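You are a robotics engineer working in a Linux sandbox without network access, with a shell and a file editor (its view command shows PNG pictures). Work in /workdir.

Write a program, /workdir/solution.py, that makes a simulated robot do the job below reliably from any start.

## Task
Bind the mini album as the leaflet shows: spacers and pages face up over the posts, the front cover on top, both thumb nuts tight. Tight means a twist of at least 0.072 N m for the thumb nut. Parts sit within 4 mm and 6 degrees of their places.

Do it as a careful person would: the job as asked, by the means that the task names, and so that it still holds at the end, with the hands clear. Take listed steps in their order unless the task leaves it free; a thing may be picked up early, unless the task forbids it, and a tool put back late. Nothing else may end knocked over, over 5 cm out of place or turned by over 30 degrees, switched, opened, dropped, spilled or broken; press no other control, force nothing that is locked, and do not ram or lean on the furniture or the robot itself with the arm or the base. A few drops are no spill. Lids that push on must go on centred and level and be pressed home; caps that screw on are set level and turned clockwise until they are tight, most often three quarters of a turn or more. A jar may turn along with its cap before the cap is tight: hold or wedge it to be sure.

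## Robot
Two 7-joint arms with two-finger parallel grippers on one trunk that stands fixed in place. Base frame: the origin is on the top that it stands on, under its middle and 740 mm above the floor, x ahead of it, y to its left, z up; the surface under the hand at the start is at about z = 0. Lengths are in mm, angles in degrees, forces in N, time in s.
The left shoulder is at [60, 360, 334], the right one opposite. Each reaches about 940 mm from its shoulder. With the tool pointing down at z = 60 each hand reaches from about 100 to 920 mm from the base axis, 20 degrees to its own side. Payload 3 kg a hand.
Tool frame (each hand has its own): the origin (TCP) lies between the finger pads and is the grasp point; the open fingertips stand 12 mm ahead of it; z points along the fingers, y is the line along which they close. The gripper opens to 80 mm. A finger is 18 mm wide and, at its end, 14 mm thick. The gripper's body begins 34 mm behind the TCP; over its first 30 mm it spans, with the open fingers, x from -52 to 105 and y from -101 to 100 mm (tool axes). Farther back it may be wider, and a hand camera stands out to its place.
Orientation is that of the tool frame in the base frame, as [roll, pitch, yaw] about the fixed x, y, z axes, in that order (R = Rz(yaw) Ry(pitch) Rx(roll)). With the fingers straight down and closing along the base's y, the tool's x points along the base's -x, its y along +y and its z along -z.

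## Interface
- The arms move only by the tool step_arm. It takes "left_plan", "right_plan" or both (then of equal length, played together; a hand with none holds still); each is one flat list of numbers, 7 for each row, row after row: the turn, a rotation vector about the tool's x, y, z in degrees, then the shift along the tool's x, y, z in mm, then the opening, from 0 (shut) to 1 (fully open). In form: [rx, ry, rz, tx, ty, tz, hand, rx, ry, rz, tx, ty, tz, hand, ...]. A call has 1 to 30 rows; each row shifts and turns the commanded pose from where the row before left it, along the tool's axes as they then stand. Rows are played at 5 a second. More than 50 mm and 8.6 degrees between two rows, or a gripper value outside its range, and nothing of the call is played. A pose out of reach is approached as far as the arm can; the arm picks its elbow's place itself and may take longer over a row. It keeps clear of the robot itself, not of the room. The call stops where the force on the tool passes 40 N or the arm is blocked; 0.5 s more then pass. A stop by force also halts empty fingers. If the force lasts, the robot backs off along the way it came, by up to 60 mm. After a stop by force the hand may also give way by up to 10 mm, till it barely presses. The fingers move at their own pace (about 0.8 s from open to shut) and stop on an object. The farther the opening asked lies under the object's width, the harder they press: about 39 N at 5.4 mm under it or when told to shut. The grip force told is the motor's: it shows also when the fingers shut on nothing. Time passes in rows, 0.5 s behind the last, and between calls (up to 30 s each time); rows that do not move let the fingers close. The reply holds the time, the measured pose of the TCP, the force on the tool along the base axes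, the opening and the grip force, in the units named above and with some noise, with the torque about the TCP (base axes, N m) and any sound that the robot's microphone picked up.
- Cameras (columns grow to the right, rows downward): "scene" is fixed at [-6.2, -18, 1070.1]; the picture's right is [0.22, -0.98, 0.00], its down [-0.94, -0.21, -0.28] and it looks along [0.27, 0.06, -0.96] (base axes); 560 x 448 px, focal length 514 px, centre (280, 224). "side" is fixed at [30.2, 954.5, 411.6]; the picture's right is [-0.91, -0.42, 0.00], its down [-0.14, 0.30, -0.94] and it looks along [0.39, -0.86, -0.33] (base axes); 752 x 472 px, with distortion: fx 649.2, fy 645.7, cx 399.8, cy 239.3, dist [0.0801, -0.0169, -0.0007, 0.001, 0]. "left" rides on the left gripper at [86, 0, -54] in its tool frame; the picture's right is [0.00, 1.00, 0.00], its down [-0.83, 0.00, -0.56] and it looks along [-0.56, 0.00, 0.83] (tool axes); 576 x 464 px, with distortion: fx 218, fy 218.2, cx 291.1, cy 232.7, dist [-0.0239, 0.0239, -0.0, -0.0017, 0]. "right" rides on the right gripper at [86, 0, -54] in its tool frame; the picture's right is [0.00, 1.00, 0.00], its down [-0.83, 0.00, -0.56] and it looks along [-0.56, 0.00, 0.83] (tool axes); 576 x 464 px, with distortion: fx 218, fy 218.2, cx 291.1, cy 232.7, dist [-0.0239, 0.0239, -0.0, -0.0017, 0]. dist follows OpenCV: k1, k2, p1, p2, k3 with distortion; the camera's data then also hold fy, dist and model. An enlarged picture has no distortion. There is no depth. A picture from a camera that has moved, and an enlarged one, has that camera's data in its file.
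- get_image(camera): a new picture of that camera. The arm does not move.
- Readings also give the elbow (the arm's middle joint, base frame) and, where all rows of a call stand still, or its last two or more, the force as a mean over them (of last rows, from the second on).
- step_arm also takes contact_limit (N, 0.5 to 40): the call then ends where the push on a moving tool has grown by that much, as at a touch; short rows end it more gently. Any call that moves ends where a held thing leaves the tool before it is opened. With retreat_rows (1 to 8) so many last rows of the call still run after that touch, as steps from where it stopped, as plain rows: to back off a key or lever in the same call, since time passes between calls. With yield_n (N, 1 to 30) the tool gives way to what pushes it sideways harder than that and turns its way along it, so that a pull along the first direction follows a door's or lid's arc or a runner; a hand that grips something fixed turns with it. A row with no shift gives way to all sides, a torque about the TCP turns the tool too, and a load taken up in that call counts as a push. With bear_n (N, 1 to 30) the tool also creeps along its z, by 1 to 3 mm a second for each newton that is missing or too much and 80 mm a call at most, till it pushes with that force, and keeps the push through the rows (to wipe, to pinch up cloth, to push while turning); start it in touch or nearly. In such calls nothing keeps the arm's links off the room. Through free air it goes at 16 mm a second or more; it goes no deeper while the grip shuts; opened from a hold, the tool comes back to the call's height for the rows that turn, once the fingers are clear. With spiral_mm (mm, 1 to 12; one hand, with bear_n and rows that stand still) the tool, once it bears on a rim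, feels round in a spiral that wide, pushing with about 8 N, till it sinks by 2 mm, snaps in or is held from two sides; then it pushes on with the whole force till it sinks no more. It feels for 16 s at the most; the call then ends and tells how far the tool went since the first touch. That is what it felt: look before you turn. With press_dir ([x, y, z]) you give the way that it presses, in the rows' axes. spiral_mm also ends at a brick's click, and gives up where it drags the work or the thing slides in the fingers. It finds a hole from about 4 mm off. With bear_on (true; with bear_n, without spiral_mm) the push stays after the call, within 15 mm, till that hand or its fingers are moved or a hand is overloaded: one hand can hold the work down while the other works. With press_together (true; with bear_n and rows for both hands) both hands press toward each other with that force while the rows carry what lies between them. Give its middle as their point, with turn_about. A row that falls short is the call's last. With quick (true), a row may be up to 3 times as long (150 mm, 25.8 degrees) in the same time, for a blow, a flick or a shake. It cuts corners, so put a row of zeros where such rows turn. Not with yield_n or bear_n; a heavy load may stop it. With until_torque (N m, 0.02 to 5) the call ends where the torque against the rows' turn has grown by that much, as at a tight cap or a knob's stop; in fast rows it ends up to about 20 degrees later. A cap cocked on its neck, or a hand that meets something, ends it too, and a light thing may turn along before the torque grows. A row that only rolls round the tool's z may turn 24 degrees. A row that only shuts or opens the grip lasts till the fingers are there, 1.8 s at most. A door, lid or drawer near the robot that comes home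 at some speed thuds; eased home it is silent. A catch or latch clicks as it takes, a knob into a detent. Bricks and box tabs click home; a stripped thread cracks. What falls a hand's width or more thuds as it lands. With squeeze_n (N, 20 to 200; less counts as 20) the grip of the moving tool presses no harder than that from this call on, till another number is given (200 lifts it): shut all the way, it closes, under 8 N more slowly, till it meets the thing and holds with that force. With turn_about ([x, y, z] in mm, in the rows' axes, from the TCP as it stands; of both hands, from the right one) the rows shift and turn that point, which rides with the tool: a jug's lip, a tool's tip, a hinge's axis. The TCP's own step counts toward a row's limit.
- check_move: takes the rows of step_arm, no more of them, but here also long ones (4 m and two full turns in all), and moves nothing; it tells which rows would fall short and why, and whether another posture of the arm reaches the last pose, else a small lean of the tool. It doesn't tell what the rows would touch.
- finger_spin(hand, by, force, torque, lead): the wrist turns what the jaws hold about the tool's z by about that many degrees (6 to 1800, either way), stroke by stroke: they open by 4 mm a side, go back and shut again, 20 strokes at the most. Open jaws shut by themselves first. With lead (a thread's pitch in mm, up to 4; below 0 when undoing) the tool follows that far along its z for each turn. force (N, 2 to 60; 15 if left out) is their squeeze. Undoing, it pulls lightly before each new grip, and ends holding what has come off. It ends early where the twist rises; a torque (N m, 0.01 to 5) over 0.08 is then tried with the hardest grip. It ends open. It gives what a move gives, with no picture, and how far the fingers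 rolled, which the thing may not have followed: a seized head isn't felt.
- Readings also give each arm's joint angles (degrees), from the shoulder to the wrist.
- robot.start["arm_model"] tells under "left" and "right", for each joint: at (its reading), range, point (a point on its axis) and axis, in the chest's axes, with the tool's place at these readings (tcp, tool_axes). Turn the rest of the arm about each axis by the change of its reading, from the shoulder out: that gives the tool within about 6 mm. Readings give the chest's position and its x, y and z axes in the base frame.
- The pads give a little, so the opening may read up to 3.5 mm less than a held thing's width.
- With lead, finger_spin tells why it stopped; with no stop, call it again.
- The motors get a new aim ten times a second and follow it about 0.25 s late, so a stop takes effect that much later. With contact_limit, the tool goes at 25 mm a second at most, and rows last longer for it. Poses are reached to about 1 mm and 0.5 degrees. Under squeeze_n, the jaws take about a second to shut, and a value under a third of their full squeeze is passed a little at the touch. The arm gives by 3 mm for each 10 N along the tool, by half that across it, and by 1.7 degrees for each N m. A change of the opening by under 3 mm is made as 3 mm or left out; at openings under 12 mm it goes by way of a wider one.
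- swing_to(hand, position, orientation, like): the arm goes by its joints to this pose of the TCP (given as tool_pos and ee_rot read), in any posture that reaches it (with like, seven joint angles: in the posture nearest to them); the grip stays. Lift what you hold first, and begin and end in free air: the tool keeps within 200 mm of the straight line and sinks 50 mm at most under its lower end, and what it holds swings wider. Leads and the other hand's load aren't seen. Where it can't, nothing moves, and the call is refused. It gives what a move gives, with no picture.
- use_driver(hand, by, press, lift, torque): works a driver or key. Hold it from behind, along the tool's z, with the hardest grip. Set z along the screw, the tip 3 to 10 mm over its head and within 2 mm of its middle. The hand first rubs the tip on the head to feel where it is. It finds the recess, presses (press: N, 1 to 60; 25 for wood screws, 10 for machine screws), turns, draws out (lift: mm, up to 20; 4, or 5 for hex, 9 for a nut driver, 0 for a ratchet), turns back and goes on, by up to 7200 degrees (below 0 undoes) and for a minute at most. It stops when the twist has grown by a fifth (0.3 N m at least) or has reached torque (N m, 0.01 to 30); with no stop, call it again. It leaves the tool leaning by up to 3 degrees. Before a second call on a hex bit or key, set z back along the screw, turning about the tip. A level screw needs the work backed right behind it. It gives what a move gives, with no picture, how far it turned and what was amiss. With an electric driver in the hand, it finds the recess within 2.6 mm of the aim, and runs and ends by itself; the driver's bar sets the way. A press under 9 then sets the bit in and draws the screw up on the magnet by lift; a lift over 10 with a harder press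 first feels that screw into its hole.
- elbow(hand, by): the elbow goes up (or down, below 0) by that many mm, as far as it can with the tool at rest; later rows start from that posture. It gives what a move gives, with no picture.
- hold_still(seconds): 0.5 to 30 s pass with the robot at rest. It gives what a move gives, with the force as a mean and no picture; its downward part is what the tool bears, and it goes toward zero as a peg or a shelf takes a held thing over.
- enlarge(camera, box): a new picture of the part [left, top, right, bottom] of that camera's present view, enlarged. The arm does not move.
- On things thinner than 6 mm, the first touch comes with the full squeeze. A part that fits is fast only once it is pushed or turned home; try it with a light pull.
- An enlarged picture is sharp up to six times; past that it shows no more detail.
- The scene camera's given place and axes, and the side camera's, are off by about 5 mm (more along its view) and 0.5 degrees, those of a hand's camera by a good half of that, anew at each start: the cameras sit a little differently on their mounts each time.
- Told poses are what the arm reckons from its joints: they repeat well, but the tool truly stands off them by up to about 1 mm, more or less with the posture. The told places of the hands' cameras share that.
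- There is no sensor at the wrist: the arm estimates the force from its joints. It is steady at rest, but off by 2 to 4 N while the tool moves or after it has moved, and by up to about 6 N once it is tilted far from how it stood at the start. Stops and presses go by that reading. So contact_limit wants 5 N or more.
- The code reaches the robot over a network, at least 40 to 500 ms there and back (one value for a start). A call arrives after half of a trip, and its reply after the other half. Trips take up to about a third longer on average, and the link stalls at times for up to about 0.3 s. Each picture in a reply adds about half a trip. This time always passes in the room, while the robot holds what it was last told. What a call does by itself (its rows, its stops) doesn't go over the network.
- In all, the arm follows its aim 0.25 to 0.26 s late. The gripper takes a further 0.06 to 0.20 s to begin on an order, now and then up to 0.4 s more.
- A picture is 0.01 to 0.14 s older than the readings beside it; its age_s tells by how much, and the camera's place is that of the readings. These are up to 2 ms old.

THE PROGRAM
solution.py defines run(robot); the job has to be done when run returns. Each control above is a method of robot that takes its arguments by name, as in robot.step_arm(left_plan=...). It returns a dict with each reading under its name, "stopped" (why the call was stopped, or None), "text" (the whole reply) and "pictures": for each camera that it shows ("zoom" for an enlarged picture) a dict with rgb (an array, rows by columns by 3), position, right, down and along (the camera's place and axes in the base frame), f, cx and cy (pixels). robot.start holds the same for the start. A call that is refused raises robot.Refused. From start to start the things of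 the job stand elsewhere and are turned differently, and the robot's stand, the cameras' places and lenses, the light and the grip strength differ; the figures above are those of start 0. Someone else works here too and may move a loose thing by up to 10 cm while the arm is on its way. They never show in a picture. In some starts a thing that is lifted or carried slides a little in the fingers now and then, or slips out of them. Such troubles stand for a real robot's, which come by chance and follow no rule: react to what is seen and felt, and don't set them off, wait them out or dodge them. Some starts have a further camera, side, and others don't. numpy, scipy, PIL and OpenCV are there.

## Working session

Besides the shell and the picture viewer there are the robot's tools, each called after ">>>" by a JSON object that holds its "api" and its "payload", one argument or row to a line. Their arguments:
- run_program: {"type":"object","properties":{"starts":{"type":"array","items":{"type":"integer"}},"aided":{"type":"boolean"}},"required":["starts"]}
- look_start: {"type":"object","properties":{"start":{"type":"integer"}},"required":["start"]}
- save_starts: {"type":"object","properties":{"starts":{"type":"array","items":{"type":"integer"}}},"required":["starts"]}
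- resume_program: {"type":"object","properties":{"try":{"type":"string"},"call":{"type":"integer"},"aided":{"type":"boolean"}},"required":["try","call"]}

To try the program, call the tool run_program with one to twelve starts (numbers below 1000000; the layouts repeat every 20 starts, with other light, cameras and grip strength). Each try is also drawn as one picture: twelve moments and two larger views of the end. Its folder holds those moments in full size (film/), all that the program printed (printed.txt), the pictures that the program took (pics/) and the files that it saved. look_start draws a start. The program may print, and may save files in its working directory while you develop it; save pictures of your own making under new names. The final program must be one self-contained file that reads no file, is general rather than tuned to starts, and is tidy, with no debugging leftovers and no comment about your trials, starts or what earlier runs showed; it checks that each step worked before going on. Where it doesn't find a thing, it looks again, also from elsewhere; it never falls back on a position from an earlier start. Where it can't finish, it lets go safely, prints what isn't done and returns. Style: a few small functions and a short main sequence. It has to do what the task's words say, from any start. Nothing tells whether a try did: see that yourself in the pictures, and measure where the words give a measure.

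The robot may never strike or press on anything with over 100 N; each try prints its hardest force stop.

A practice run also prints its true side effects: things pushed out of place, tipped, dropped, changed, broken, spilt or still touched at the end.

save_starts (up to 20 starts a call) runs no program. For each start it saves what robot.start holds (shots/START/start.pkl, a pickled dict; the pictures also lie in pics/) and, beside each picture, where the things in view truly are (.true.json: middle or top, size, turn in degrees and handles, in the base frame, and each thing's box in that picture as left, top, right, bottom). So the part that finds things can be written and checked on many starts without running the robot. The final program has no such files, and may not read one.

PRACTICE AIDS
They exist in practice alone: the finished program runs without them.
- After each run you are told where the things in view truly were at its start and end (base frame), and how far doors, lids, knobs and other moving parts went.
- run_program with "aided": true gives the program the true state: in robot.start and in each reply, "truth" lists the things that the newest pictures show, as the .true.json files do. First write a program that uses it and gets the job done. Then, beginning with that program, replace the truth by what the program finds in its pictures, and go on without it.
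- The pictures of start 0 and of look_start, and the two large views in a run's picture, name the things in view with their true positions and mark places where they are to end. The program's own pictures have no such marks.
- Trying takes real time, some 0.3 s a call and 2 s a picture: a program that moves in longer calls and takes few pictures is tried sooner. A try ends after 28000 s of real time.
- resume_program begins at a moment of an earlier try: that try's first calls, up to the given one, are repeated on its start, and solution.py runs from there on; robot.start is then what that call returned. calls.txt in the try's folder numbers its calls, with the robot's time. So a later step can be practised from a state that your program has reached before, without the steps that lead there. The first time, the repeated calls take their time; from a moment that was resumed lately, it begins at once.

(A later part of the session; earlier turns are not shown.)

>>> {"api": "run_program", "payload": {
  "starts": [20,22,23,24,26,27,29,30,31,32,34,36]
}}

```text
start 20: the program ran to its end; ended at 1194 s after 407 calls; force stops 0; side effects: none; picture: runs/046_start20/film.png
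truly, at the start (base frame, mm): album back cover middle [359.0, 105.0, 18.0], turned 173.0 degrees; spacer strip middle [221.0, -115.0, 16.0], turned -80.0 degrees; pink album page middle [365.0, 336.0, 17.0], turned -85.0 degrees; spacer strip middle [230.0, -164.0, 16.0], turned -80.0 degrees; yellow album page middle [331.0, -160.0, 17.0], turned -80.0 degrees; spacer strip middle [239.0, -213.0, 16.0], turned -80.0 degrees; green album page middle [457.0, 420.0, 17.0], turned -85.0 degrees; spacer strip middle [247.0, -262.0, 16.0], turned -80.0 degrees; blue album page middle [261.0, 372.0, 17.0], turned -85.0 degrees; spacer strip middle [256.0, -312.0, 16.0], turned -80.0 degrees; album front cover middle [432.0, -159.0, 16.0], turned -80.0 degrees; thumb nut middle [353.0, -284.0, 12.0], turned 100.0 degrees; thumb nut middle [412.0, -274.0, 12.0], turned 100.0 degrees; mini album leaflet middle [650.0, 108.0, 133.0], turned -90.0 degrees; mini album parts board middle [360.0, 385.0, 7.0], turned -85.0 degrees; mini album parts board middle [339.0, -206.0, 7.0], turned -80.0 degrees
truly, at the end (base frame, mm): album back cover middle [329.0, -34.0, 18.0], turned 8.0 degrees; spacer strip middle [281.0, -41.0, 4.0], turned 8.0 degrees; pink album page middle [333.0, -33.0, 8.0], turned 8.0 degrees; spacer strip middle [281.0, -40.0, 9.0], turned 8.0 degrees; yellow album page middle [334.0, -33.0, 13.0], turned 9.0 degrees; spacer strip middle [281.0, -41.0, 14.0], turned 9.0 degrees; green album page middle [334.0, -33.0, 18.0], turned 9.0 degrees; spacer strip middle [281.0, -42.0, 19.0], turned 8.0 degrees; blue album page middle [333.0, -33.0, 23.0], turned 8.0 degrees; spacer strip middle [281.0, -41.0, 24.0], turned 8.0 degrees; album front cover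 middle [330.0, -35.0, 27.0], turned 8.0 degrees; thumb nut middle [284.0, -61.0, 34.0], turned 80.0 degrees; thumb nut middle [278.0, -21.0, 34.0], turned 77.0 degrees; mini album parts board middle [360.0, 385.0, 7.0], turned -85.0 degrees; mini album parts board middle [339.0, -206.0, 7.0], turned -80.0 degrees
The album is bound.

start 22: the program ran to its end; ended at 1216 s after 420 calls; force stops 0; side effects: none; picture: runs/046_start22/film.png
truly, at the start (base frame, mm): album back cover middle [392.0, 136.0, 18.0], turned 49.0 degrees; spacer strip middle [229.0, -73.0, 16.0], turned -92.0 degrees; pink album page middle [369.0, 345.0, 17.0], turned -88.0 degrees; spacer strip middle [227.0, -123.0, 16.0], turned -92.0 degrees; yellow album page middle [327.0, -141.0, 17.0], turned -92.0 degrees; spacer strip middle [225.0, -173.0, 16.0], turned -92.0 degrees; green album page middle [466.0, 424.0, 17.0], turned -88.0 degrees; spacer strip middle [223.0, -223.0, 16.0], turned -92.0 degrees; blue album page middle [267.0, 386.0, 17.0], turned -88.0 degrees; spacer strip middle [221.0, -273.0, 16.0], turned -92.0 degrees; album front cover middle [426.0, -161.0, 16.0], turned -92.0 degrees; thumb nut middle [321.0, -267.0, 12.0], turned 88.0 degrees; thumb nut middle [398.0, -264.0, 12.0], turned 101.0 degrees; mini album leaflet middle [643.0, 96.0, 133.0], turned -91.0 degrees; mini album parts board middle [367.0, 394.0, 7.0], turned -88.0 degrees; mini album parts board middle [325.0, -187.0, 7.0], turned -92.0 degrees
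truly, at the end (base frame, mm): album back cover middle [332.0, -14.0, 18.0], turned -2.0 degrees; spacer strip middle [283.0, -12.0, 4.0], turned -2.0 degrees; pink album page middle [336.0, -14.0, 8.0], turned -2.0 degrees; spacer strip middle [283.0, -13.0, 9.0], turned -1.0 degrees; yellow album page middle [336.0, -13.0, 13.0], turned -1.0 degrees; spacer strip middle [283.0, -12.0, 14.0], turned -1.0 degrees; green album page middle [336.0, -14.0, 18.0], turned -1.0 degrees; spacer strip middle [283.0, -12.0, 19.0], turned -3.0 degrees; blue album page middle [336.0, -15.0, 23.0], turned -3.0 degrees; spacer strip middle [283.0, -13.0, 24.0], turned -2.0 degrees; album front cover middle [331.0, -15.0, 27.0], turned -2.0 degrees; thumb nut middle [282.0, -32.0, 34.0], turned 50.0 degrees; thumb nut middle [284.0, 8.0, 34.0], turned 77.0 degrees; mini album parts board middle [367.0, 394.0, 7.0], turned -88.0 degrees
The album is bound.

start 23: the program ran to its end; ended at 1252 s after 414 calls; force stops 0; side effects: none; picture: runs/046_start23/film.png
truly, at the start (base frame, mm): album back cover middle [351.0, 61.0, 18.0], turned 68.0 degrees; spacer strip middle [263.0, -129.0, 16.0], turned -87.0 degrees; pink album page middle [324.0, 266.0, 17.0], turned -79.0 degrees; spacer strip middle [266.0, -179.0, 16.0], turned -87.0 degrees; yellow album page middle [366.0, -188.0, 17.0], turned -87.0 degrees; spacer strip middle [268.0, -229.0, 16.0], turned -87.0 degrees; green album page middle [408.0, 359.0, 17.0], turned -79.0 degrees; spacer strip middle [270.0, -279.0, 16.0], turned -87.0 degrees; blue album page middle [217.0, 292.0, 17.0], turned -79.0 degrees; spacer strip middle [272.0, -329.0, 16.0], turned -87.0 degrees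; album front cover middle [467.0, -200.0, 16.0], turned -87.0 degrees; thumb nut middle [372.0, -314.0, 12.0], turned 93.0 degrees; thumb nut middle [444.0, -326.0, 12.0], turned 1.0 degrees; mini album leaflet middle [642.0, 41.0, 133.0], turned -89.0 degrees; mini album parts board middle [368.0, -234.0, 7.0], turned -87.0 degrees
truly, at the end (base frame, mm): album back cover middle [330.0, -64.0, 18.0], turned 6.0 degrees; spacer strip middle [281.0, -70.0, 4.0], turned 6.0 degrees; pink album page middle [334.0, -64.0, 8.0], turned 6.0 degrees; spacer strip middle [281.0, -70.0, 9.0], turned 6.0 degrees; yellow album page middle [334.0, -64.0, 13.0], turned 6.0 degrees; spacer strip middle [281.0, -69.0, 14.0], turned 5.0 degrees; green album page middle [334.0, -65.0, 18.0], turned 5.0 degrees; spacer strip middle [281.0, -70.0, 19.0], turned 5.0 degrees; blue album page middle [334.0, -65.0, 23.0], turned 5.0 degrees; spacer strip middle [281.0, -70.0, 24.0], turned 6.0 degrees; album front cover middle [330.0, -65.0, 27.0], turned 6.0 degrees; thumb nut middle [279.0, -50.0, 34.0], turned 73.0 degrees; thumb nut middle [283.0, -89.0, 34.0], turned -22.0 degrees; mini album parts board middle [368.0, -235.0, 7.0], turned -87.0 degrees; mini album parts board middle [315.0, 315.0, 7.0], turned -79.0 degrees
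The album is bound.

start 24: the program ran to its end; ended at 1207 s after 410 calls; force stops 0; side effects: none; picture: runs/046_start24/film.png
truly, at the start (base frame, mm): album back cover middle [368.0, 102.0, 18.0], turned 54.0 degrees; spacer strip middle [246.0, -92.0, 16.0], turned -98.0 degrees; pink album page middle [363.0, 330.0, 17.0], turned -85.0 degrees; spacer strip middle [239.0, -142.0, 16.0], turned -98.0 degrees; yellow album page middle [336.0, -169.0, 17.0], turned -98.0 degrees; spacer strip middle [232.0, -191.0, 16.0], turned -98.0 degrees; green album page middle [456.0, 414.0, 17.0], turned -85.0 degrees; spacer strip middle [225.0, -241.0, 16.0], turned -98.0 degrees; blue album page middle [260.0, 366.0, 17.0], turned -85.0 degrees; spacer strip middle [218.0, -290.0, 16.0], turned -98.0 degrees; album front cover middle [433.0, -199.0, 16.0], turned -98.0 degrees; thumb nut middle [319.0, -294.0, 12.0], turned 82.0 degrees; thumb nut middle [379.0, -282.0, 12.0], turned -147.0 degrees; mini album leaflet middle [638.0, 100.0, 133.0], turned -90.0 degrees; mini album parts board middle [359.0, 379.0, 7.0], turned -85.0 degrees; mini album parts board middle [330.0, -215.0, 7.0], turned -98.0 degrees
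truly, at the end (base frame, mm): album back cover middle [337.0, -45.0, 18.0], turned -5.0 degrees; spacer strip middle [289.0, -41.0, 4.0], turned -6.0 degrees; pink album page middle [341.0, -47.0, 8.0], turned -6.0 degrees; spacer strip middle [289.0, -40.0, 9.0], turned -6.0 degrees; yellow album page middle [341.0, -46.0, 13.0], turned -6.0 degrees; spacer strip middle [289.0, -40.0, 14.0], turned -6.0 degrees; green album page middle [341.0, -46.0, 18.0], turned -6.0 degrees; spacer strip middle [289.0, -41.0, 19.0], turned -6.0 degrees; blue album page middle [341.0, -46.0, 23.0], turned -6.0 degrees; spacer strip middle [288.0, -41.0, 24.0], turned -6.0 degrees; album front cover middle [337.0, -46.0, 27.0], turned -6.0 degrees; thumb nut middle [287.0, -60.0, 34.0], turned 56.0 degrees; thumb nut middle [290.0, -21.0, 34.0], turned -171.0 degrees; mini album parts board middle [359.0, 379.0, 7.0], turned -85.0 degrees; mini album parts board middle [330.0, -218.0, 7.0], turned -98.0 degrees
The album is bound.

start 26: the program ran to its end; ended at 1160 s after 452 calls; force stops 0; side effects: none; picture: runs/046_start26/film.png
truly, at the start (base frame, mm): album back cover middle [293.0, 118.0, 18.0], turned 3.0 degrees; spacer strip middle [218.0, -45.0, 16.0], turned -100.0 degrees; pink album page middle [312.0, 429.0, 17.0], turned -87.0 degrees; spacer strip middle [210.0, -95.0, 16.0], turned -100.0 degrees; yellow album page middle [306.0, -126.0, 17.0], turned -100.0 degrees; spacer strip middle [201.0, -144.0, 16.0], turned -100.0 degrees; green album page middle [409.0, 508.0, 17.0], turned -87.0 degrees; spacer strip middle [193.0, -193.0, 16.0], turned -100.0 degrees; blue album page middle [210.0, 469.0, 17.0], turned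 -87.0 degrees; spacer strip middle [184.0, -243.0, 16.0], turned -100.0 degrees; album front cover middle [402.0, -158.0, 16.0], turned -100.0 degrees; thumb nut middle [304.0, -256.0, 12.0], turned 66.0 degrees; thumb nut middle [344.0, -260.0, 12.0], turned 80.0 degrees; mini album leaflet middle [585.0, 210.0, 133.0], turned -89.0 degrees; mini album parts board middle [298.0, -171.0, 7.0], turned -100.0 degrees
truly, at the end (base frame, mm): album back cover middle [347.0, -12.0, 18.0], turned -8.0 degrees; spacer strip middle [298.0, -5.0, 4.0], turned -8.0 degrees; pink album page middle [350.0, -12.0, 8.0], turned -8.0 degrees; spacer strip middle [298.0, -5.0, 9.0], turned -8.0 degrees; yellow album page middle [350.0, -12.0, 13.0], turned -8.0 degrees; spacer strip middle [298.0, -5.0, 14.0], turned -8.0 degrees; green album page middle [350.0, -12.0, 18.0], turned -8.0 degrees; spacer strip middle [298.0, -5.0, 19.0], turned -8.0 degrees; blue album page middle [350.0, -13.0, 23.0], turned -8.0 degrees; spacer strip middle [298.0, -6.0, 24.0], turned -8.0 degrees; album front cover middle [346.0, -12.0, 27.0], turned -8.0 degrees; thumb nut middle [301.0, 15.0, 34.0], turned 48.0 degrees; thumb nut middle [295.0, -25.0, 34.0], turned 57.0 degrees; mini album leaflet middle [585.0, 210.0, 133.0], turned -89.0 degrees; mini album parts board middle [310.0, 478.0, 7.0], turned -87.0 degrees
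Trying again: the right hand was stopped: stopped in row 6 (right hand): the held thing left the tool; the commanded pose is now the measured one.
The album is bound.

start 27: the program ran to its end; ended at 1232 s after 464 calls; force stops 0; side effects: none; picture: runs/046_start27/film.png
truly, at the start (base frame, mm): album back cover middle [345.0, 187.0, 18.0], turned -154.0 degrees; spacer strip middle [218.0, -28.0, 16.0], turned -92.0 degrees; pink album page middle [350.0, 413.0, 17.0], turned -97.0 degrees; spacer strip middle [216.0, -78.0, 16.0], turned -92.0 degrees; yellow album page middle [316.0, -96.0, 17.0], turned -92.0 degrees; spacer strip middle [214.0, -128.0, 16.0], turned -92.0 degrees; green album page middle [459.0, 475.0, 17.0], turned -97.0 degrees; spacer strip middle [212.0, -178.0, 16.0], turned -92.0 degrees; blue album page middle [257.0, 470.0, 17.0], turned -97.0 degrees; spacer strip middle [210.0, -228.0, 16.0], turned -92.0 degrees; album front cover middle [415.0, -116.0, 16.0], turned -92.0 degrees; thumb nut middle [311.0, -222.0, 12.0], turned 88.0 degrees; thumb nut middle [376.0, -215.0, 12.0], turned 27.0 degrees; mini album leaflet middle [593.0, 76.0, 133.0], turned -90.0 degrees; mini album parts board middle [356.0, 461.0, 7.0], turned -97.0 degrees; mini album parts board middle [314.0, -142.0, 7.0], turned -92.0 degrees
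truly, at the end (base frame, mm): album back cover middle [340.0, 34.0, 18.0], turned -10.0 degrees; spacer strip middle [292.0, 42.0, 4.0], turned -10.0 degrees; pink album page middle [344.0, 33.0, 8.0], turned -10.0 degrees; spacer strip middle [292.0, 42.0, 9.0], turned -10.0 degrees; yellow album page middle [344.0, 33.0, 13.0], turned -10.0 degrees; spacer strip middle [291.0, 42.0, 14.0], turned -10.0 degrees; green album page middle [344.0, 33.0, 18.0], turned -10.0 degrees; spacer strip middle [292.0, 42.0, 19.0], turned -10.0 degrees; blue album page middle [344.0, 32.0, 23.0], turned -10.0 degrees; spacer strip middle [292.0, 42.0, 24.0], turned -10.0 degrees; album front cover middle [339.0, 33.0, 27.0], turned -10.0 degrees; thumb nut middle [288.0, 22.0, 34.0], turned 61.0 degrees; thumb nut middle [295.0, 62.0, 34.0], turned -6.0 degrees; mini album parts board middle [356.0, 461.0, 7.0], turned -97.0 degrees
Trying again: the spacer part is not seated.
Trying again: the fingers missed the front part.
The album is bound.

start 29: the program ran to its end; ended at 1133 s after 417 calls; force stops 0; side effects: none; picture: runs/046_start29/film.png
truly, at the start (base frame, mm): album back cover middle [388.0, 68.0, 18.0], turned 44.0 degrees; spacer strip middle [230.0, -82.0, 16.0], turned -93.0 degrees; pink album page middle [311.0, 297.0, 17.0], turned -91.0 degrees; spacer strip middle [227.0, -132.0, 16.0], turned -93.0 degrees; yellow album page middle [326.0, -152.0, 17.0], turned -93.0 degrees; spacer strip middle [224.0, -182.0, 16.0], turned -93.0 degrees; green album page middle [412.0, 371.0, 17.0], turned -91.0 degrees; spacer strip middle [221.0, -232.0, 16.0], turned -93.0 degrees; blue album page middle [212.0, 344.0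, 17.0], turned -91.0 degrees; spacer strip middle [218.0, -282.0, 16.0], turned -93.0 degrees; album front cover middle [425.0, -173.0, 16.0], turned -93.0 degrees; thumb nut middle [319.0, -277.0, 12.0], turned 87.0 degrees; thumb nut middle [379.0, -281.0, 12.0], turned 87.0 degrees; mini album leaflet middle [643.0, 27.0, 133.0], turned -88.0 degrees; mini album parts board middle [323.0, -198.0, 7.0], turned -93.0 degrees
truly, at the end (base frame, mm): album back cover middle [339.0, -31.0, 18.0], turned -2.0 degrees; spacer strip middle [290.0, -28.0, 4.0], turned -2.0 degrees; pink album page middle [343.0, -31.0, 8.0], turned -2.0 degrees; spacer strip middle [290.0, -29.0, 9.0], turned -2.0 degrees; yellow album page middle [343.0, -30.0, 13.0], turned -2.0 degrees; spacer strip middle [290.0, -29.0, 14.0], turned -2.0 degrees; green album page middle [343.0, -30.0, 18.0], turned -2.0 degrees; spacer strip middle [290.0, -29.0, 19.0], turned -2.0 degrees; blue album page middle [343.0, -31.0, 23.0], turned -2.0 degrees; spacer strip middle [290.0, -29.0, 24.0], turned -2.0 degrees; album front cover middle [339.0, -31.0, 27.0], turned -2.0 degrees; thumb nut middle [291.0, -9.0, 34.0], turned 65.0 degrees; thumb nut middle [289.0, -49.0, 34.0], turned 62.0 degrees; mini album parts board middle [312.0, 346.0, 7.0], turned -91.0 degrees; mini album parts board middle [324.0, -200.0, 7.0], turned -93.0 degrees
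The album is bound.

start 30: the program ran to its end; ended at 1140 s after 408 calls; force stops 0; side effects: none; picture: runs/046_start30/film.png
truly, at the start (base frame, mm): album back cover middle [367.0, 133.0, 18.0], turned -73.0 degrees; spacer strip middle [239.0, -81.0, 16.0], turned -83.0 degrees; pink album page middle [336.0, 343.0, 17.0], turned -88.0 degrees; spacer strip middle [245.0, -130.0, 16.0], turned -83.0 degrees; yellow album page middle [346.0, -132.0, 17.0], turned -83.0 degrees; spacer strip middle [251.0, -180.0, 16.0], turned -83.0 degrees; green album page middle [433.0, 422.0, 17.0], turned -88.0 degrees; spacer strip middle [257.0, -230.0, 16.0], turned -83.0 degrees; blue album page middle [234.0, 385.0, 17.0], turned -88.0 degrees; spacer strip middle [263.0, -279.0, 16.0], turned -83.0 degrees; album front cover middle [447.0, -136.0, 16.0], turned -83.0 degrees; thumb nut middle [361.0, -257.0, 12.0], turned 97.0 degrees; thumb nut middle [421.0, -250.0, 12.0], turned 97.0 degrees; mini album leaflet middle [647.0, 137.0, 133.0], turned -91.0 degrees; mini album parts board middle [352.0, -178.0, 7.0], turned -83.0 degrees; mini album parts board middle [334.0, 392.0, 7.0], turned -88.0 degrees
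truly, at the end (base frame, mm): album back cover middle [327.0, -10.0, 18.0], turned 9.0 degrees; spacer strip middle [278.0, -17.0, 4.0], turned 9.0 degrees; pink album page middle [330.0, -9.0, 8.0], turned 9.0 degrees; spacer strip middle [278.0, -17.0, 9.0], turned 9.0 degrees; yellow album page middle [330.0, -9.0, 13.0], turned 9.0 degrees; spacer strip middle [278.0, -17.0, 14.0], turned 9.0 degrees; green album page middle [330.0, -9.0, 18.0], turned 9.0 degrees; spacer strip middle [278.0, -17.0, 19.0], turned 9.0 degrees; blue album page middle [331.0, -9.0, 23.0], turned 9.0 degrees; spacer strip middle [278.0, -17.0, 24.0], turned 9.0 degrees; album front cover middle [326.0, -10.0, 27.0], turned 9.0 degrees; thumb nut middle [281.0, -37.0, 34.0], turned 74.0 degrees; thumb nut middle [275.0, 3.0, 34.0], turned 77.0 degrees; mini album parts board middle [334.0, 392.0, 7.0], turned -88.0 degrees; mini album parts board middle [352.0, -179.0, 7.0], turned -83.0 degrees
The album is bound.

start 31: the program ran to its end; ended at 1103 s after 403 calls; force stops 0; side effects: none; picture: runs/046_start31/film.png
truly, at the start (base frame, mm): album back cover middle [380.0, 27.0, 18.0], turned -12.0 degrees; spacer strip middle [282.0, -108.0, 16.0], turned -111.0 degrees; pink album page middle [367.0, 306.0, 17.0], turned -87.0 degrees; spacer strip middle [264.0, -155.0, 16.0], turned -111.0 degrees; yellow album page middle [352.0, -204.0, 17.0], turned -111.0 degrees; spacer strip middle [246.0, -201.0, 16.0], turned -111.0 degrees; green album page middle [463.0, 386.0, 17.0], turned -87.0 degrees; spacer strip middle [228.0, -248.0, 16.0], turned -111.0 degrees; blue album page middle [265.0, 345.0, 17.0], turned -87.0 degrees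; spacer strip middle [210.0, -295.0, 16.0], turned -111.0 degrees; album front cover middle [440.0, -254.0, 16.0], turned -111.0 degrees; thumb nut middle [330.0, -313.0, 12.0], turned -55.0 degrees; thumb nut middle [363.0, -343.0, 12.0], turned 69.0 degrees; mini album leaflet middle [643.0, 42.0, 133.0], turned -91.0 degrees; mini album parts board middle [335.0, -247.0, 7.0], turned -111.0 degrees; mini album parts board middle [364.0, 355.0, 7.0], turned -87.0 degrees
truly, at the end (base frame, mm): album back cover middle [329.0, -66.0, 18.0], turned -19.0 degrees; spacer strip middle [282.0, -49.0, 4.0], turned -20.0 degrees; pink album page middle [332.0, -67.0, 8.0], turned -19.0 degrees; spacer strip middle [282.0, -50.0, 9.0], turned -20.0 degrees; yellow album page middle [332.0, -68.0, 13.0], turned -20.0 degrees; spacer strip middle [282.0, -50.0, 14.0], turned -20.0 degrees; green album page middle [332.0, -67.0, 18.0], turned -20.0 degrees; spacer strip middle [282.0, -50.0, 19.0], turned -19.0 degrees; blue album page middle [332.0, -67.0, 23.0], turned -19.0 degrees; spacer strip middle [282.0, -50.0, 24.0], turned -19.0 degrees; album front cover middle [328.0, -66.0, 27.0], turned -19.0 degrees; thumb nut middle [289.0, -31.0, 34.0], turned -79.0 degrees; thumb nut middle [276.0, -69.0, 34.0], turned 42.0 degrees; mini album parts board middle [364.0, 355.0, 7.0], turned -87.0 degrees; mini album parts board middle [334.0, -250.0, 7.0], turned -110.0 degrees
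The album is bound.

start 32: the program ran to its end; ended at 1126 s after 418 calls; force stops 0; side effects: none; picture: runs/046_start32/film.png
truly, at the start (base frame, mm): album back cover middle [377.0, -4.0, 18.0], turned -69.0 degrees; spacer strip middle [237.0, -179.0, 16.0], turned -83.0 degrees; pink album page middle [352.0, 291.0, 17.0], turned -96.0 degrees; spacer strip middle [243.0, -228.0, 16.0], turned -83.0 degrees; yellow album page middle [344.0, -230.0, 17.0], turned -83.0 degrees; spacer strip middle [249.0, -278.0, 16.0], turned -83.0 degrees; green album page middle [460.0, 355.0, 17.0], turned -96.0 degrees; spacer strip middle [255.0, -328.0, 16.0], turned -83.0 degrees; blue album page middle [258.0, 346.0, 17.0], turned -96.0 degrees; spacer strip middle [261.0, -377.0, 16.0], turned -83.0 degrees; album front cover middle [445.0, -234.0, 16.0], turned -83.0 degrees; thumb nut middle [359.0, -355.0, 12.0], turned 97.0 degrees; thumb nut middle [419.0, -348.0, 12.0], turned 97.0 degrees; mini album leaflet middle [649.0, 5.0, 133.0], turned -90.0 degrees; mini album parts board middle [350.0, -276.0, 7.0], turned -83.0 degrees; mini album parts board middle [357.0, 339.0, 7.0], turned -96.0 degrees
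truly, at the end (base frame, mm): album back cover middle [336.0, -101.0, 18.0], turned 5.0 degrees; spacer strip middle [287.0, -105.0, 4.0], turned 5.0 degrees; pink album page middle [340.0, -101.0, 8.0], turned 5.0 degrees; spacer strip middle [287.0, -105.0, 9.0], turned 5.0 degrees; yellow album page middle [341.0, -101.0, 13.0], turned 5.0 degrees; spacer strip middle [288.0, -105.0, 14.0], turned 5.0 degrees; green album page middle [340.0, -101.0, 18.0], turned 5.0 degrees; spacer strip middle [288.0, -105.0, 19.0], turned 5.0 degrees; blue album page middle [340.0, -101.0, 23.0], turned 5.0 degrees; spacer strip middle [288.0, -105.0, 24.0], turned 5.0 degrees; album front cover middle [336.0, -102.0, 27.0], turned 4.0 degrees; thumb nut middle [289.0, -125.0, 34.0], turned 74.0 degrees; thumb nut middle [286.0, -85.0, 34.0], turned 73.0 degrees; mini album parts board middle [350.0, -276.0, 7.0], turned -83.0 degrees; mini album parts board middle [357.0, 339.0, 7.0], turned -96.0 degrees
The album is bound.

start 34: the program ran to its end; ended at 1148 s after 414 calls; force stops 0; side effects: none; picture: runs/046_start34/film.png
truly, at the start (base frame, mm): album back cover middle [400.0, 5.0, 18.0], turned 108.0 degrees; spacer strip middle [237.0, -173.0, 16.0], turned -85.0 degrees; pink album page middle [312.0, 231.0, 17.0], turned -101.0 degrees; spacer strip middle [241.0, -223.0, 16.0], turned -85.0 degrees; yellow album page middle [342.0, -228.0, 17.0], turned -85.0 degrees; spacer strip middle [246.0, -273.0, 16.0], turned -85.0 degrees; green album page middle [424.0, 285.0, 17.0], turned -101.0 degrees; spacer strip middle [250.0, -322.0, 16.0], turned -85.0 degrees; blue album page middle [222.0, 294.0, 17.0], turned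 -101.0 degrees; spacer strip middle [255.0, -372.0, 16.0], turned -85.0 degrees; album front cover middle [443.0, -235.0, 16.0], turned -85.0 degrees; thumb nut middle [340.0, -372.0, 12.0], turned 137.0 degrees; thumb nut middle [398.0, -367.0, 12.0], turned 163.0 degrees; mini album leaflet middle [637.0, 9.0, 133.0], turned -87.0 degrees; mini album parts board middle [346.0, -274.0, 7.0], turned -85.0 degrees; mini album parts board middle [321.0, 279.0, 7.0], turned -101.0 degrees
truly, at the end (base frame, mm): album back cover middle [332.0, -103.0, 18.0], turned 5.0 degrees; spacer strip middle [284.0, -107.0, 4.0], turned 5.0 degrees; pink album page middle [337.0, -102.0, 8.0], turned 5.0 degrees; spacer strip middle [284.0, -106.0, 9.0], turned 5.0 degrees; yellow album page middle [336.0, -102.0, 13.0], turned 5.0 degrees; spacer strip middle [284.0, -107.0, 14.0], turned 4.0 degrees; green album page middle [336.0, -103.0, 18.0], turned 4.0 degrees; spacer strip middle [284.0, -107.0, 19.0], turned 4.0 degrees; blue album page middle [336.0, -103.0, 23.0], turned 4.0 degrees; spacer strip middle [283.0, -107.0, 24.0], turned 5.0 degrees; album front cover middle [332.0, -104.0, 27.0], turned 4.0 degrees; thumb nut middle [285.0, -127.0, 34.0], turned 113.0 degrees; thumb nut middle [282.0, -87.0, 34.0], turned 140.0 degrees; mini album parts board middle [346.0, -276.0, 7.0], turned -85.0 degrees
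The album is bound.

start 36: the program ran to its end; ended at 1165 s after 402 calls; force stops 0; side effects: none; picture: runs/046_start36/film.png
truly, at the start (base frame, mm): album back cover middle [358.0, 207.0, 18.0], turned -143.0 degrees; spacer strip middle [235.0, -59.0, 16.0], turned -90.0 degrees; pink album page middle [362.0, 433.0, 17.0], turned -83.0 degrees; spacer strip middle [235.0, -109.0, 16.0], turned -90.0 degrees; yellow album page middle [335.0, -123.0, 17.0], turned -90.0 degrees; spacer strip middle [235.0, -159.0, 16.0], turned -90.0 degrees; green album page middle [451.0, 520.0, 17.0], turned -83.0 degrees; spacer strip middle [235.0, -209.0, 16.0], turned -90.0 degrees; blue album page middle [257.0, 465.0, 17.0], turned -83.0 degrees; spacer strip middle [236.0, -259.0, 16.0], turned -90.0 degrees; album front cover middle [435.0, -138.0, 16.0], turned -90.0 degrees; thumb nut middle [340.0, -233.0, 12.0], turned -98.0 degrees; thumb nut middle [396.0, -249.0, 12.0], turned 90.0 degrees; mini album leaflet middle [642.0, 170.0, 133.0], turned -92.0 degrees; mini album parts board middle [355.0, 481.0, 7.0], turned -83.0 degrees; mini album parts board middle [335.0, -169.0, 7.0], turned -90.0 degrees
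truly, at the end (base frame, mm): album back cover middle [325.0, 5.0, 18.0], turned -1.0 degrees; spacer strip middle [275.0, 6.0, 4.0], turned -1.0 degrees; pink album page middle [329.0, 6.0, 8.0], turned -1.0 degrees; spacer strip middle [276.0, 6.0, 9.0], turned -1.0 degrees; yellow album page middle [329.0, 5.0, 13.0], turned -1.0 degrees; spacer strip middle [276.0, 6.0, 14.0], turned 0.0 degrees; green album page middle [329.0, 5.0, 18.0], turned -1.0 degrees; spacer strip middle [276.0, 5.0, 19.0], turned -1.0 degrees; blue album page middle [328.0, 5.0, 23.0], turned -1.0 degrees; spacer strip middle [276.0, 6.0, 24.0], turned -1.0 degrees; album front cover middle [324.0, 5.0, 27.0], turned -1.0 degrees; thumb nut middle [276.0, 26.0, 34.0], turned -123.0 degrees; thumb nut middle [275.0, -14.0, 34.0], turned 69.0 degrees; mini album parts board middle [355.0, 481.0, 7.0], turned -83.0 degrees; mini album leaflet middle [642.0, 170.0, 133.0], turned -92.0 degrees
The album is bound.
```

```bash
cd /workdir && for s in 22 26 20; do echo == $s; grep -E '!!!!!|gap|finger_spin' runs/046_start$s/log.txt | sed -E "s/\{'by[^}]*\}//; s/stopped: the twist.*/TIGHT/" | cut -c1-200; done; grep -n -B14 -A22 '!!!!! the spacer' runs/046_start27/log.txt | cut -c1-220
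```

```text
== 22
  gap 5.11
#342 finger_spin R  [289.7, 10.6, 45.7] [-0.1, -0.5, -0.5] 24.30 0.00 0.09 [80, 20, -17, 147, 26, 15, 120] fingers rolled: 1130.0 strokes: 7
  gap 1.00
#350 finger_spin R  [286.4, 8.8, 43.1] [-0.9, -0.9, -0.5] 24.30 0.10 0.09 [59, 19, -1, 148, -1, 13, 23] fingers rolled: 1037.0 strokes: 8 TIGHT
  gap 0.58
#356 finger_spin R  [288.4, 11.1, 46.4] [-0.4, -0.4, 0.7] 23.20 0.10 0.04 [65, 18, -5, 148, 7, 14, 57] fingers rolled: 9.0 strokes: 2 TIGHT
  gap 5.11
#396 finger_spin R  [284.1, -30.8, 43.9] [-0.8, -1.3, -1.6] 24.30 0.10 -0.01 [90, 19, -26, 152, 39, 13, 120] fingers rolled: 1140.0 strokes: 7
  gap 2.56
#403 finger_spin R  [281.7, -33.8, 43.8] [-0.9, 0.0, -0.9] 23.90 0.20 0.00 [54, 16, 1, 156, -2, 8, -7] fingers rolled: 1022.0 strokes: 8 TIGHT
  gap 1.23
#409 finger_spin R  [281.1, -32.6, 45.8] [0.3, -1.4, -0.4] 23.20 0.10 -0.06 [61, 15, -4, 155, 6, 10, 52] fingers rolled: 11.0 strokes: 2 TIGHT
  gap 0.91
#415 finger_spin R  [281.9, 7.7, 46.6] [-0.7, -1.1, -0.7] 23.90 0.00 -0.11 [65, 18, -5, 149, 7, 13, 57] fingers rolled: 2.0 strokes: 2 TIGHT
== 26
!!!!! the right hand was stopped: stopped in row 6 (right hand): the held thing left the tool; the commanded pose is now the measured one
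  gap 5.10
#384 finger_spin R  [296.7, 21.3, 44.6] [1.4, -0.6, 0.5] 24.10 0.10 0.27 [93, 24, -28, 144, 39, 18, 120] fingers rolled: 1130.0 strokes: 7
  gap 2.47
#392 finger_spin R  [296.2, 19.2, 44.5] [-1.3, -0.2, -0.9] 24.10 0.10 0.27 [55, 20, 2, 146, -2, 15, 23] fingers rolled: 1021.0 strokes: 8 TIGHT
  gap -0.09
#398 finger_spin R  [296.8, 19.8, 45.8] [0.7, -0.4, -0.4] 24.10 0.00 0.24 [66, 20, -6, 146, 9, 15, 77] fingers rolled: 24.0 strokes: 2 TIGHT
  gap 5.06
#427 finger_spin R  [290.7, -22.0, 44.7] [1.5, -0.6, 0.1] 24.60 0.10 0.18 [85, 19, -22, 151, 33, 13, 120] fingers rolled: 1130.0 strokes: 7
  gap 2.53
#435 finger_spin R  [292.1, -25.6, 44.4] [1.4, 0.3, 0.6] 24.10 0.10 0.28 [59, 16, -2, 153, 6, 10, 39] fingers rolled: 1065.0 strokes: 8 TIGHT
  gap 0.58
#441 finger_spin R  [294.9, -26.3, 45.9] [1.4, 0.2, 0.1] 23.10 0.10 0.30 [66, 16, -8, 153, 13, 11, 70] fingers rolled: 22.0 strokes: 2 TIGHT
  gap 0.48
#447 finger_spin R  [300.5, 14.0, 45.6] [0.2, -1.4, -2.4] 24.10 0.00 0.21 [65, 20, -6, 146, 8, 14, 51] fingers rolled: 2.0 strokes: 2 TIGHT
== 20
  gap 5.06
#335 finger_spin R  [280.0, -21.6, 43.5] [-0.2, 0.7, -0.8] 24.40 0.10 0.11 [90, 19, -25, 152, 37, 14, 120] fingers rolled: 1150.0 strokes: 7
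  gap 2.43
#343 finger_spin R  [278.9, -21.8, 43.0] [1.1, -0.4, -0.8] 24.40 0.00 0.03 [60, 16, -2, 154, 4, 10, 22] fingers rolled: 1086.0 strokes: 8 TIGHT
  gap 0.19
#351 finger_spin R  [280.6, -20.2, 46.0] [1.9, -0.4, 0.3] 24.10 0.00 0.12 [72, 16, -11, 153, 17, 11, 74] fingers rolled: 50.0 strokes: 2 TIGHT
  gap 5.74
#382 finger_spin R  [284.0, -62.5, 43.8] [0.8, 0.4, -0.6] 24.10 0.20 0.11 [78, 15, -18, 158, 34, 9, 120] fingers rolled: 1150.0 strokes: 7
  gap 3.16
#390 finger_spin R  [283.7, -62.3, 43.2] [1.5, -0.2, 0.2] 24.10 0.10 0.02 [52, 14, 1, 159, -1, 7, -11] fingers rolled: 1010.0 strokes: 8 TIGHT
  gap -0.01
#396 finger_spin R  [284.3, -61.2, 46.4] [-0.5, -0.9, 0.6] 24.10 0.00 0.14 [59, 13, -4, 159, 8, 8, 45] fingers rolled: 17.0 strokes: 2 TIGHT
  gap -0.07
#402 finger_spin R  [277.9, -20.9, 45.7] [1.3, -0.6, -0.8] 24.10 0.10 0.09 [71, 16, -10, 154, 17, 11, 76] fingers rolled: 50.0 strokes: 2 TIGHT
233-  approach miss [-0.07, 0.02, -0.89]
234-#150 step_arm R  [335.3, 223.1, 47.5] [-0.9, 0.1, 1.7] 17.50 23.20 -0.03 [50, 51, 10, 85, 23, 67, 43] head pan, tilt: [18.1, 61.6]
235-  approach miss [0.43, -0.18, 0.21]
236-#151 step_arm R  [335.5, 222.8, 48.4] [-1.1, -0.1, -0.1] 17.50 22.60 0.06 [50, 51, 10, 85, 23, 67, 44] head pan, tilt: [18.1, 61.6]
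237-  approach miss [0.23, 0.12, -0.69]
238-#152 step_arm R {'contact_limit': 7} [335.2, 222.3, 28.9] [-1.7, 0.4, 0.3] 17.50 22.20 -0.04 [50, 53, 10, 84, 22, 65, 43] head pan, tilt: [18.1, 61.6]
239-  underside 19.69 20.03 True
240-#153 step_arm R {'squeeze_n': 25} [335.2, 222.3, 28.9] [-1.6, 0.4, 0.2] 30.40 0.10 -0.06 [50, 53, 10, 84, 22, 65, 43] head pan, tilt: [18.1, 61.6]
241-#154 step_arm R  [335.5, 222.4, 83.6] [0.0, 0.5, 0.1] 30.40 0.10 -0.01 [49, 47, 10, 86, 22, 69, 45] head pan, tilt: [18.1, 61.6]
242-#155 step_arm R {'squeeze_n': 25} [335.4, 222.4, 83.5] [-0.1, 0.6, 0.1] 75.60 0.00 -0.01 [49, 47, 10, 86, 22, 69, 45] head pan, tilt: [18.1, 61.6]
243-#156 enlarge R 
244-   locate spacer 0 colour 0.91 agree 0.76 [334.4 223.7 21.0 y-89.4 t0.0]
245-  seated [0.0 -0.7 5.0 y-0.1 t0.0]
246-  posts 1.00 [-0.2 0.7 -0.0 y0.1 t0.0] album [335.6 174.8 0.0 y-89.3 t0.0]
247:!!!!! the spacer part is not seated
248-#157 step_arm R  [335.2, 222.6, 90.9] [-0.6, -0.6, 1.0] 75.60 0.10 -0.09 [49, 46, 10, 86, 22, 70, 45] head pan, tilt: [18.1, 61.6]
249-#158 step_arm R  [335.3, 222.6, 101.2] [-0.8, 0.4, 0.5] 75.60 0.00 -0.12 [49, 46, 10, 86, 22, 70, 45] head pan, tilt: [18.1, 61.6]
250-#159 step_arm R  [520.7, -469.7, 301.3] [0.3, 0.2, -0.3] 75.60 0.00 0.04 [13, -12, -26, 135, -6, 55, -9] head pan, tilt: [18.1, 61.6]
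251-#160 swing_to R  [520.7, -469.9, 301.3] [-0.2, -0.5, -1.2] 75.60 0.10 0.04 [-16, -11, 2, 135, 0, 55, -14] head pan, tilt: [18.1, 61.6]
252-#161 step_arm L  [379.4, 222.9, 100.4] [0.2, 0.6, 1.0] 80.20 0.10 -0.05 [-7, 12, 25, 143, 6, 59, 14] head pan, tilt: [18.1, 61.6]
253-#162 step_arm L  [379.5, 223.4, 82.6] [0.6, -0.9, 0.5] 80.20 0.00 -0.12 [-6, 15, 24, 143, 5, 56, 14] head pan, tilt: [18.1, 61.6]
254-#163 enlarge L 
255-   locate spacer 0 colour 0.86 agree 0.72 [337.5 222.1 21.4 y-89.3 t0.0]
256-  seated [1.7 2.4 5.4 y0.1 t0.0]
257-  posts 0.95 [-0.1 -1.7 0.0 y0.0 t0.0] album [336.4 173.2 0.0 y-89.2 t0.0]
258-#164 step_arm L  [379.3, 223.0, 99.9] [-0.5, -0.7, 0.8] 80.20 0.20 -0.16 [-7, 12, 25, 143, 6, 58, 14] head pan, tilt: [18.1, 61.6]
259-#165 step_arm L  [419.7, 222.4, 141.0] [-0.8, 0.7, 0.5] 80.20 0.00 -0.04 [-7, 11, 24, 136, 6, 67, 14] head pan, tilt: [18.1, 61.6]
260-#166 enlarge L 
261-  candidate 0.88 [336.6 220.9 17.0 y-88.0 t0.0]
262-#167 step_arm L  [383.5, 219.9, 99.9] [0.1, 0.4, 1.2] 80.20 0.00 -0.07 [-6, 13, 24, 142, 6, 59, 14] head pan, tilt: [18.1, 61.6]
263-#168 step_arm L  [383.8, 220.0, 87.5] [-0.4, -0.3, 1.1] 80.20 0.00 -0.10 [-6, 15, 24, 142, 6, 57, 15] head pan, tilt: [18.1, 61.6]
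264-#169 enlarge L 
265-   locate spacer 0 colour 0.86 agree 0.81 [336.4 221.8 21.5 y-89.3 t0.0]
266-  found [336.4 221.8 21.5 y-89.3 t0.0]
267-#170 step_arm L  [383.8, 220.0, 99.7] [-0.5, -0.3, 0.2] 80.20 0.00 -0.12 [-6, 13, 24, 142, 6, 59, 14] head pan, tilt: [18.1, 61.6]
268-#171 step_arm L  [529.8, 499.4, 350.5] [-0.7, -0.1, 0.2] 80.20 0.10 -0.07 [-23, -10, 6, 128, 1, 63, 3] head pan, tilt: [18.1, 61.6]
269-#172 check_move R  every row is in reach
```

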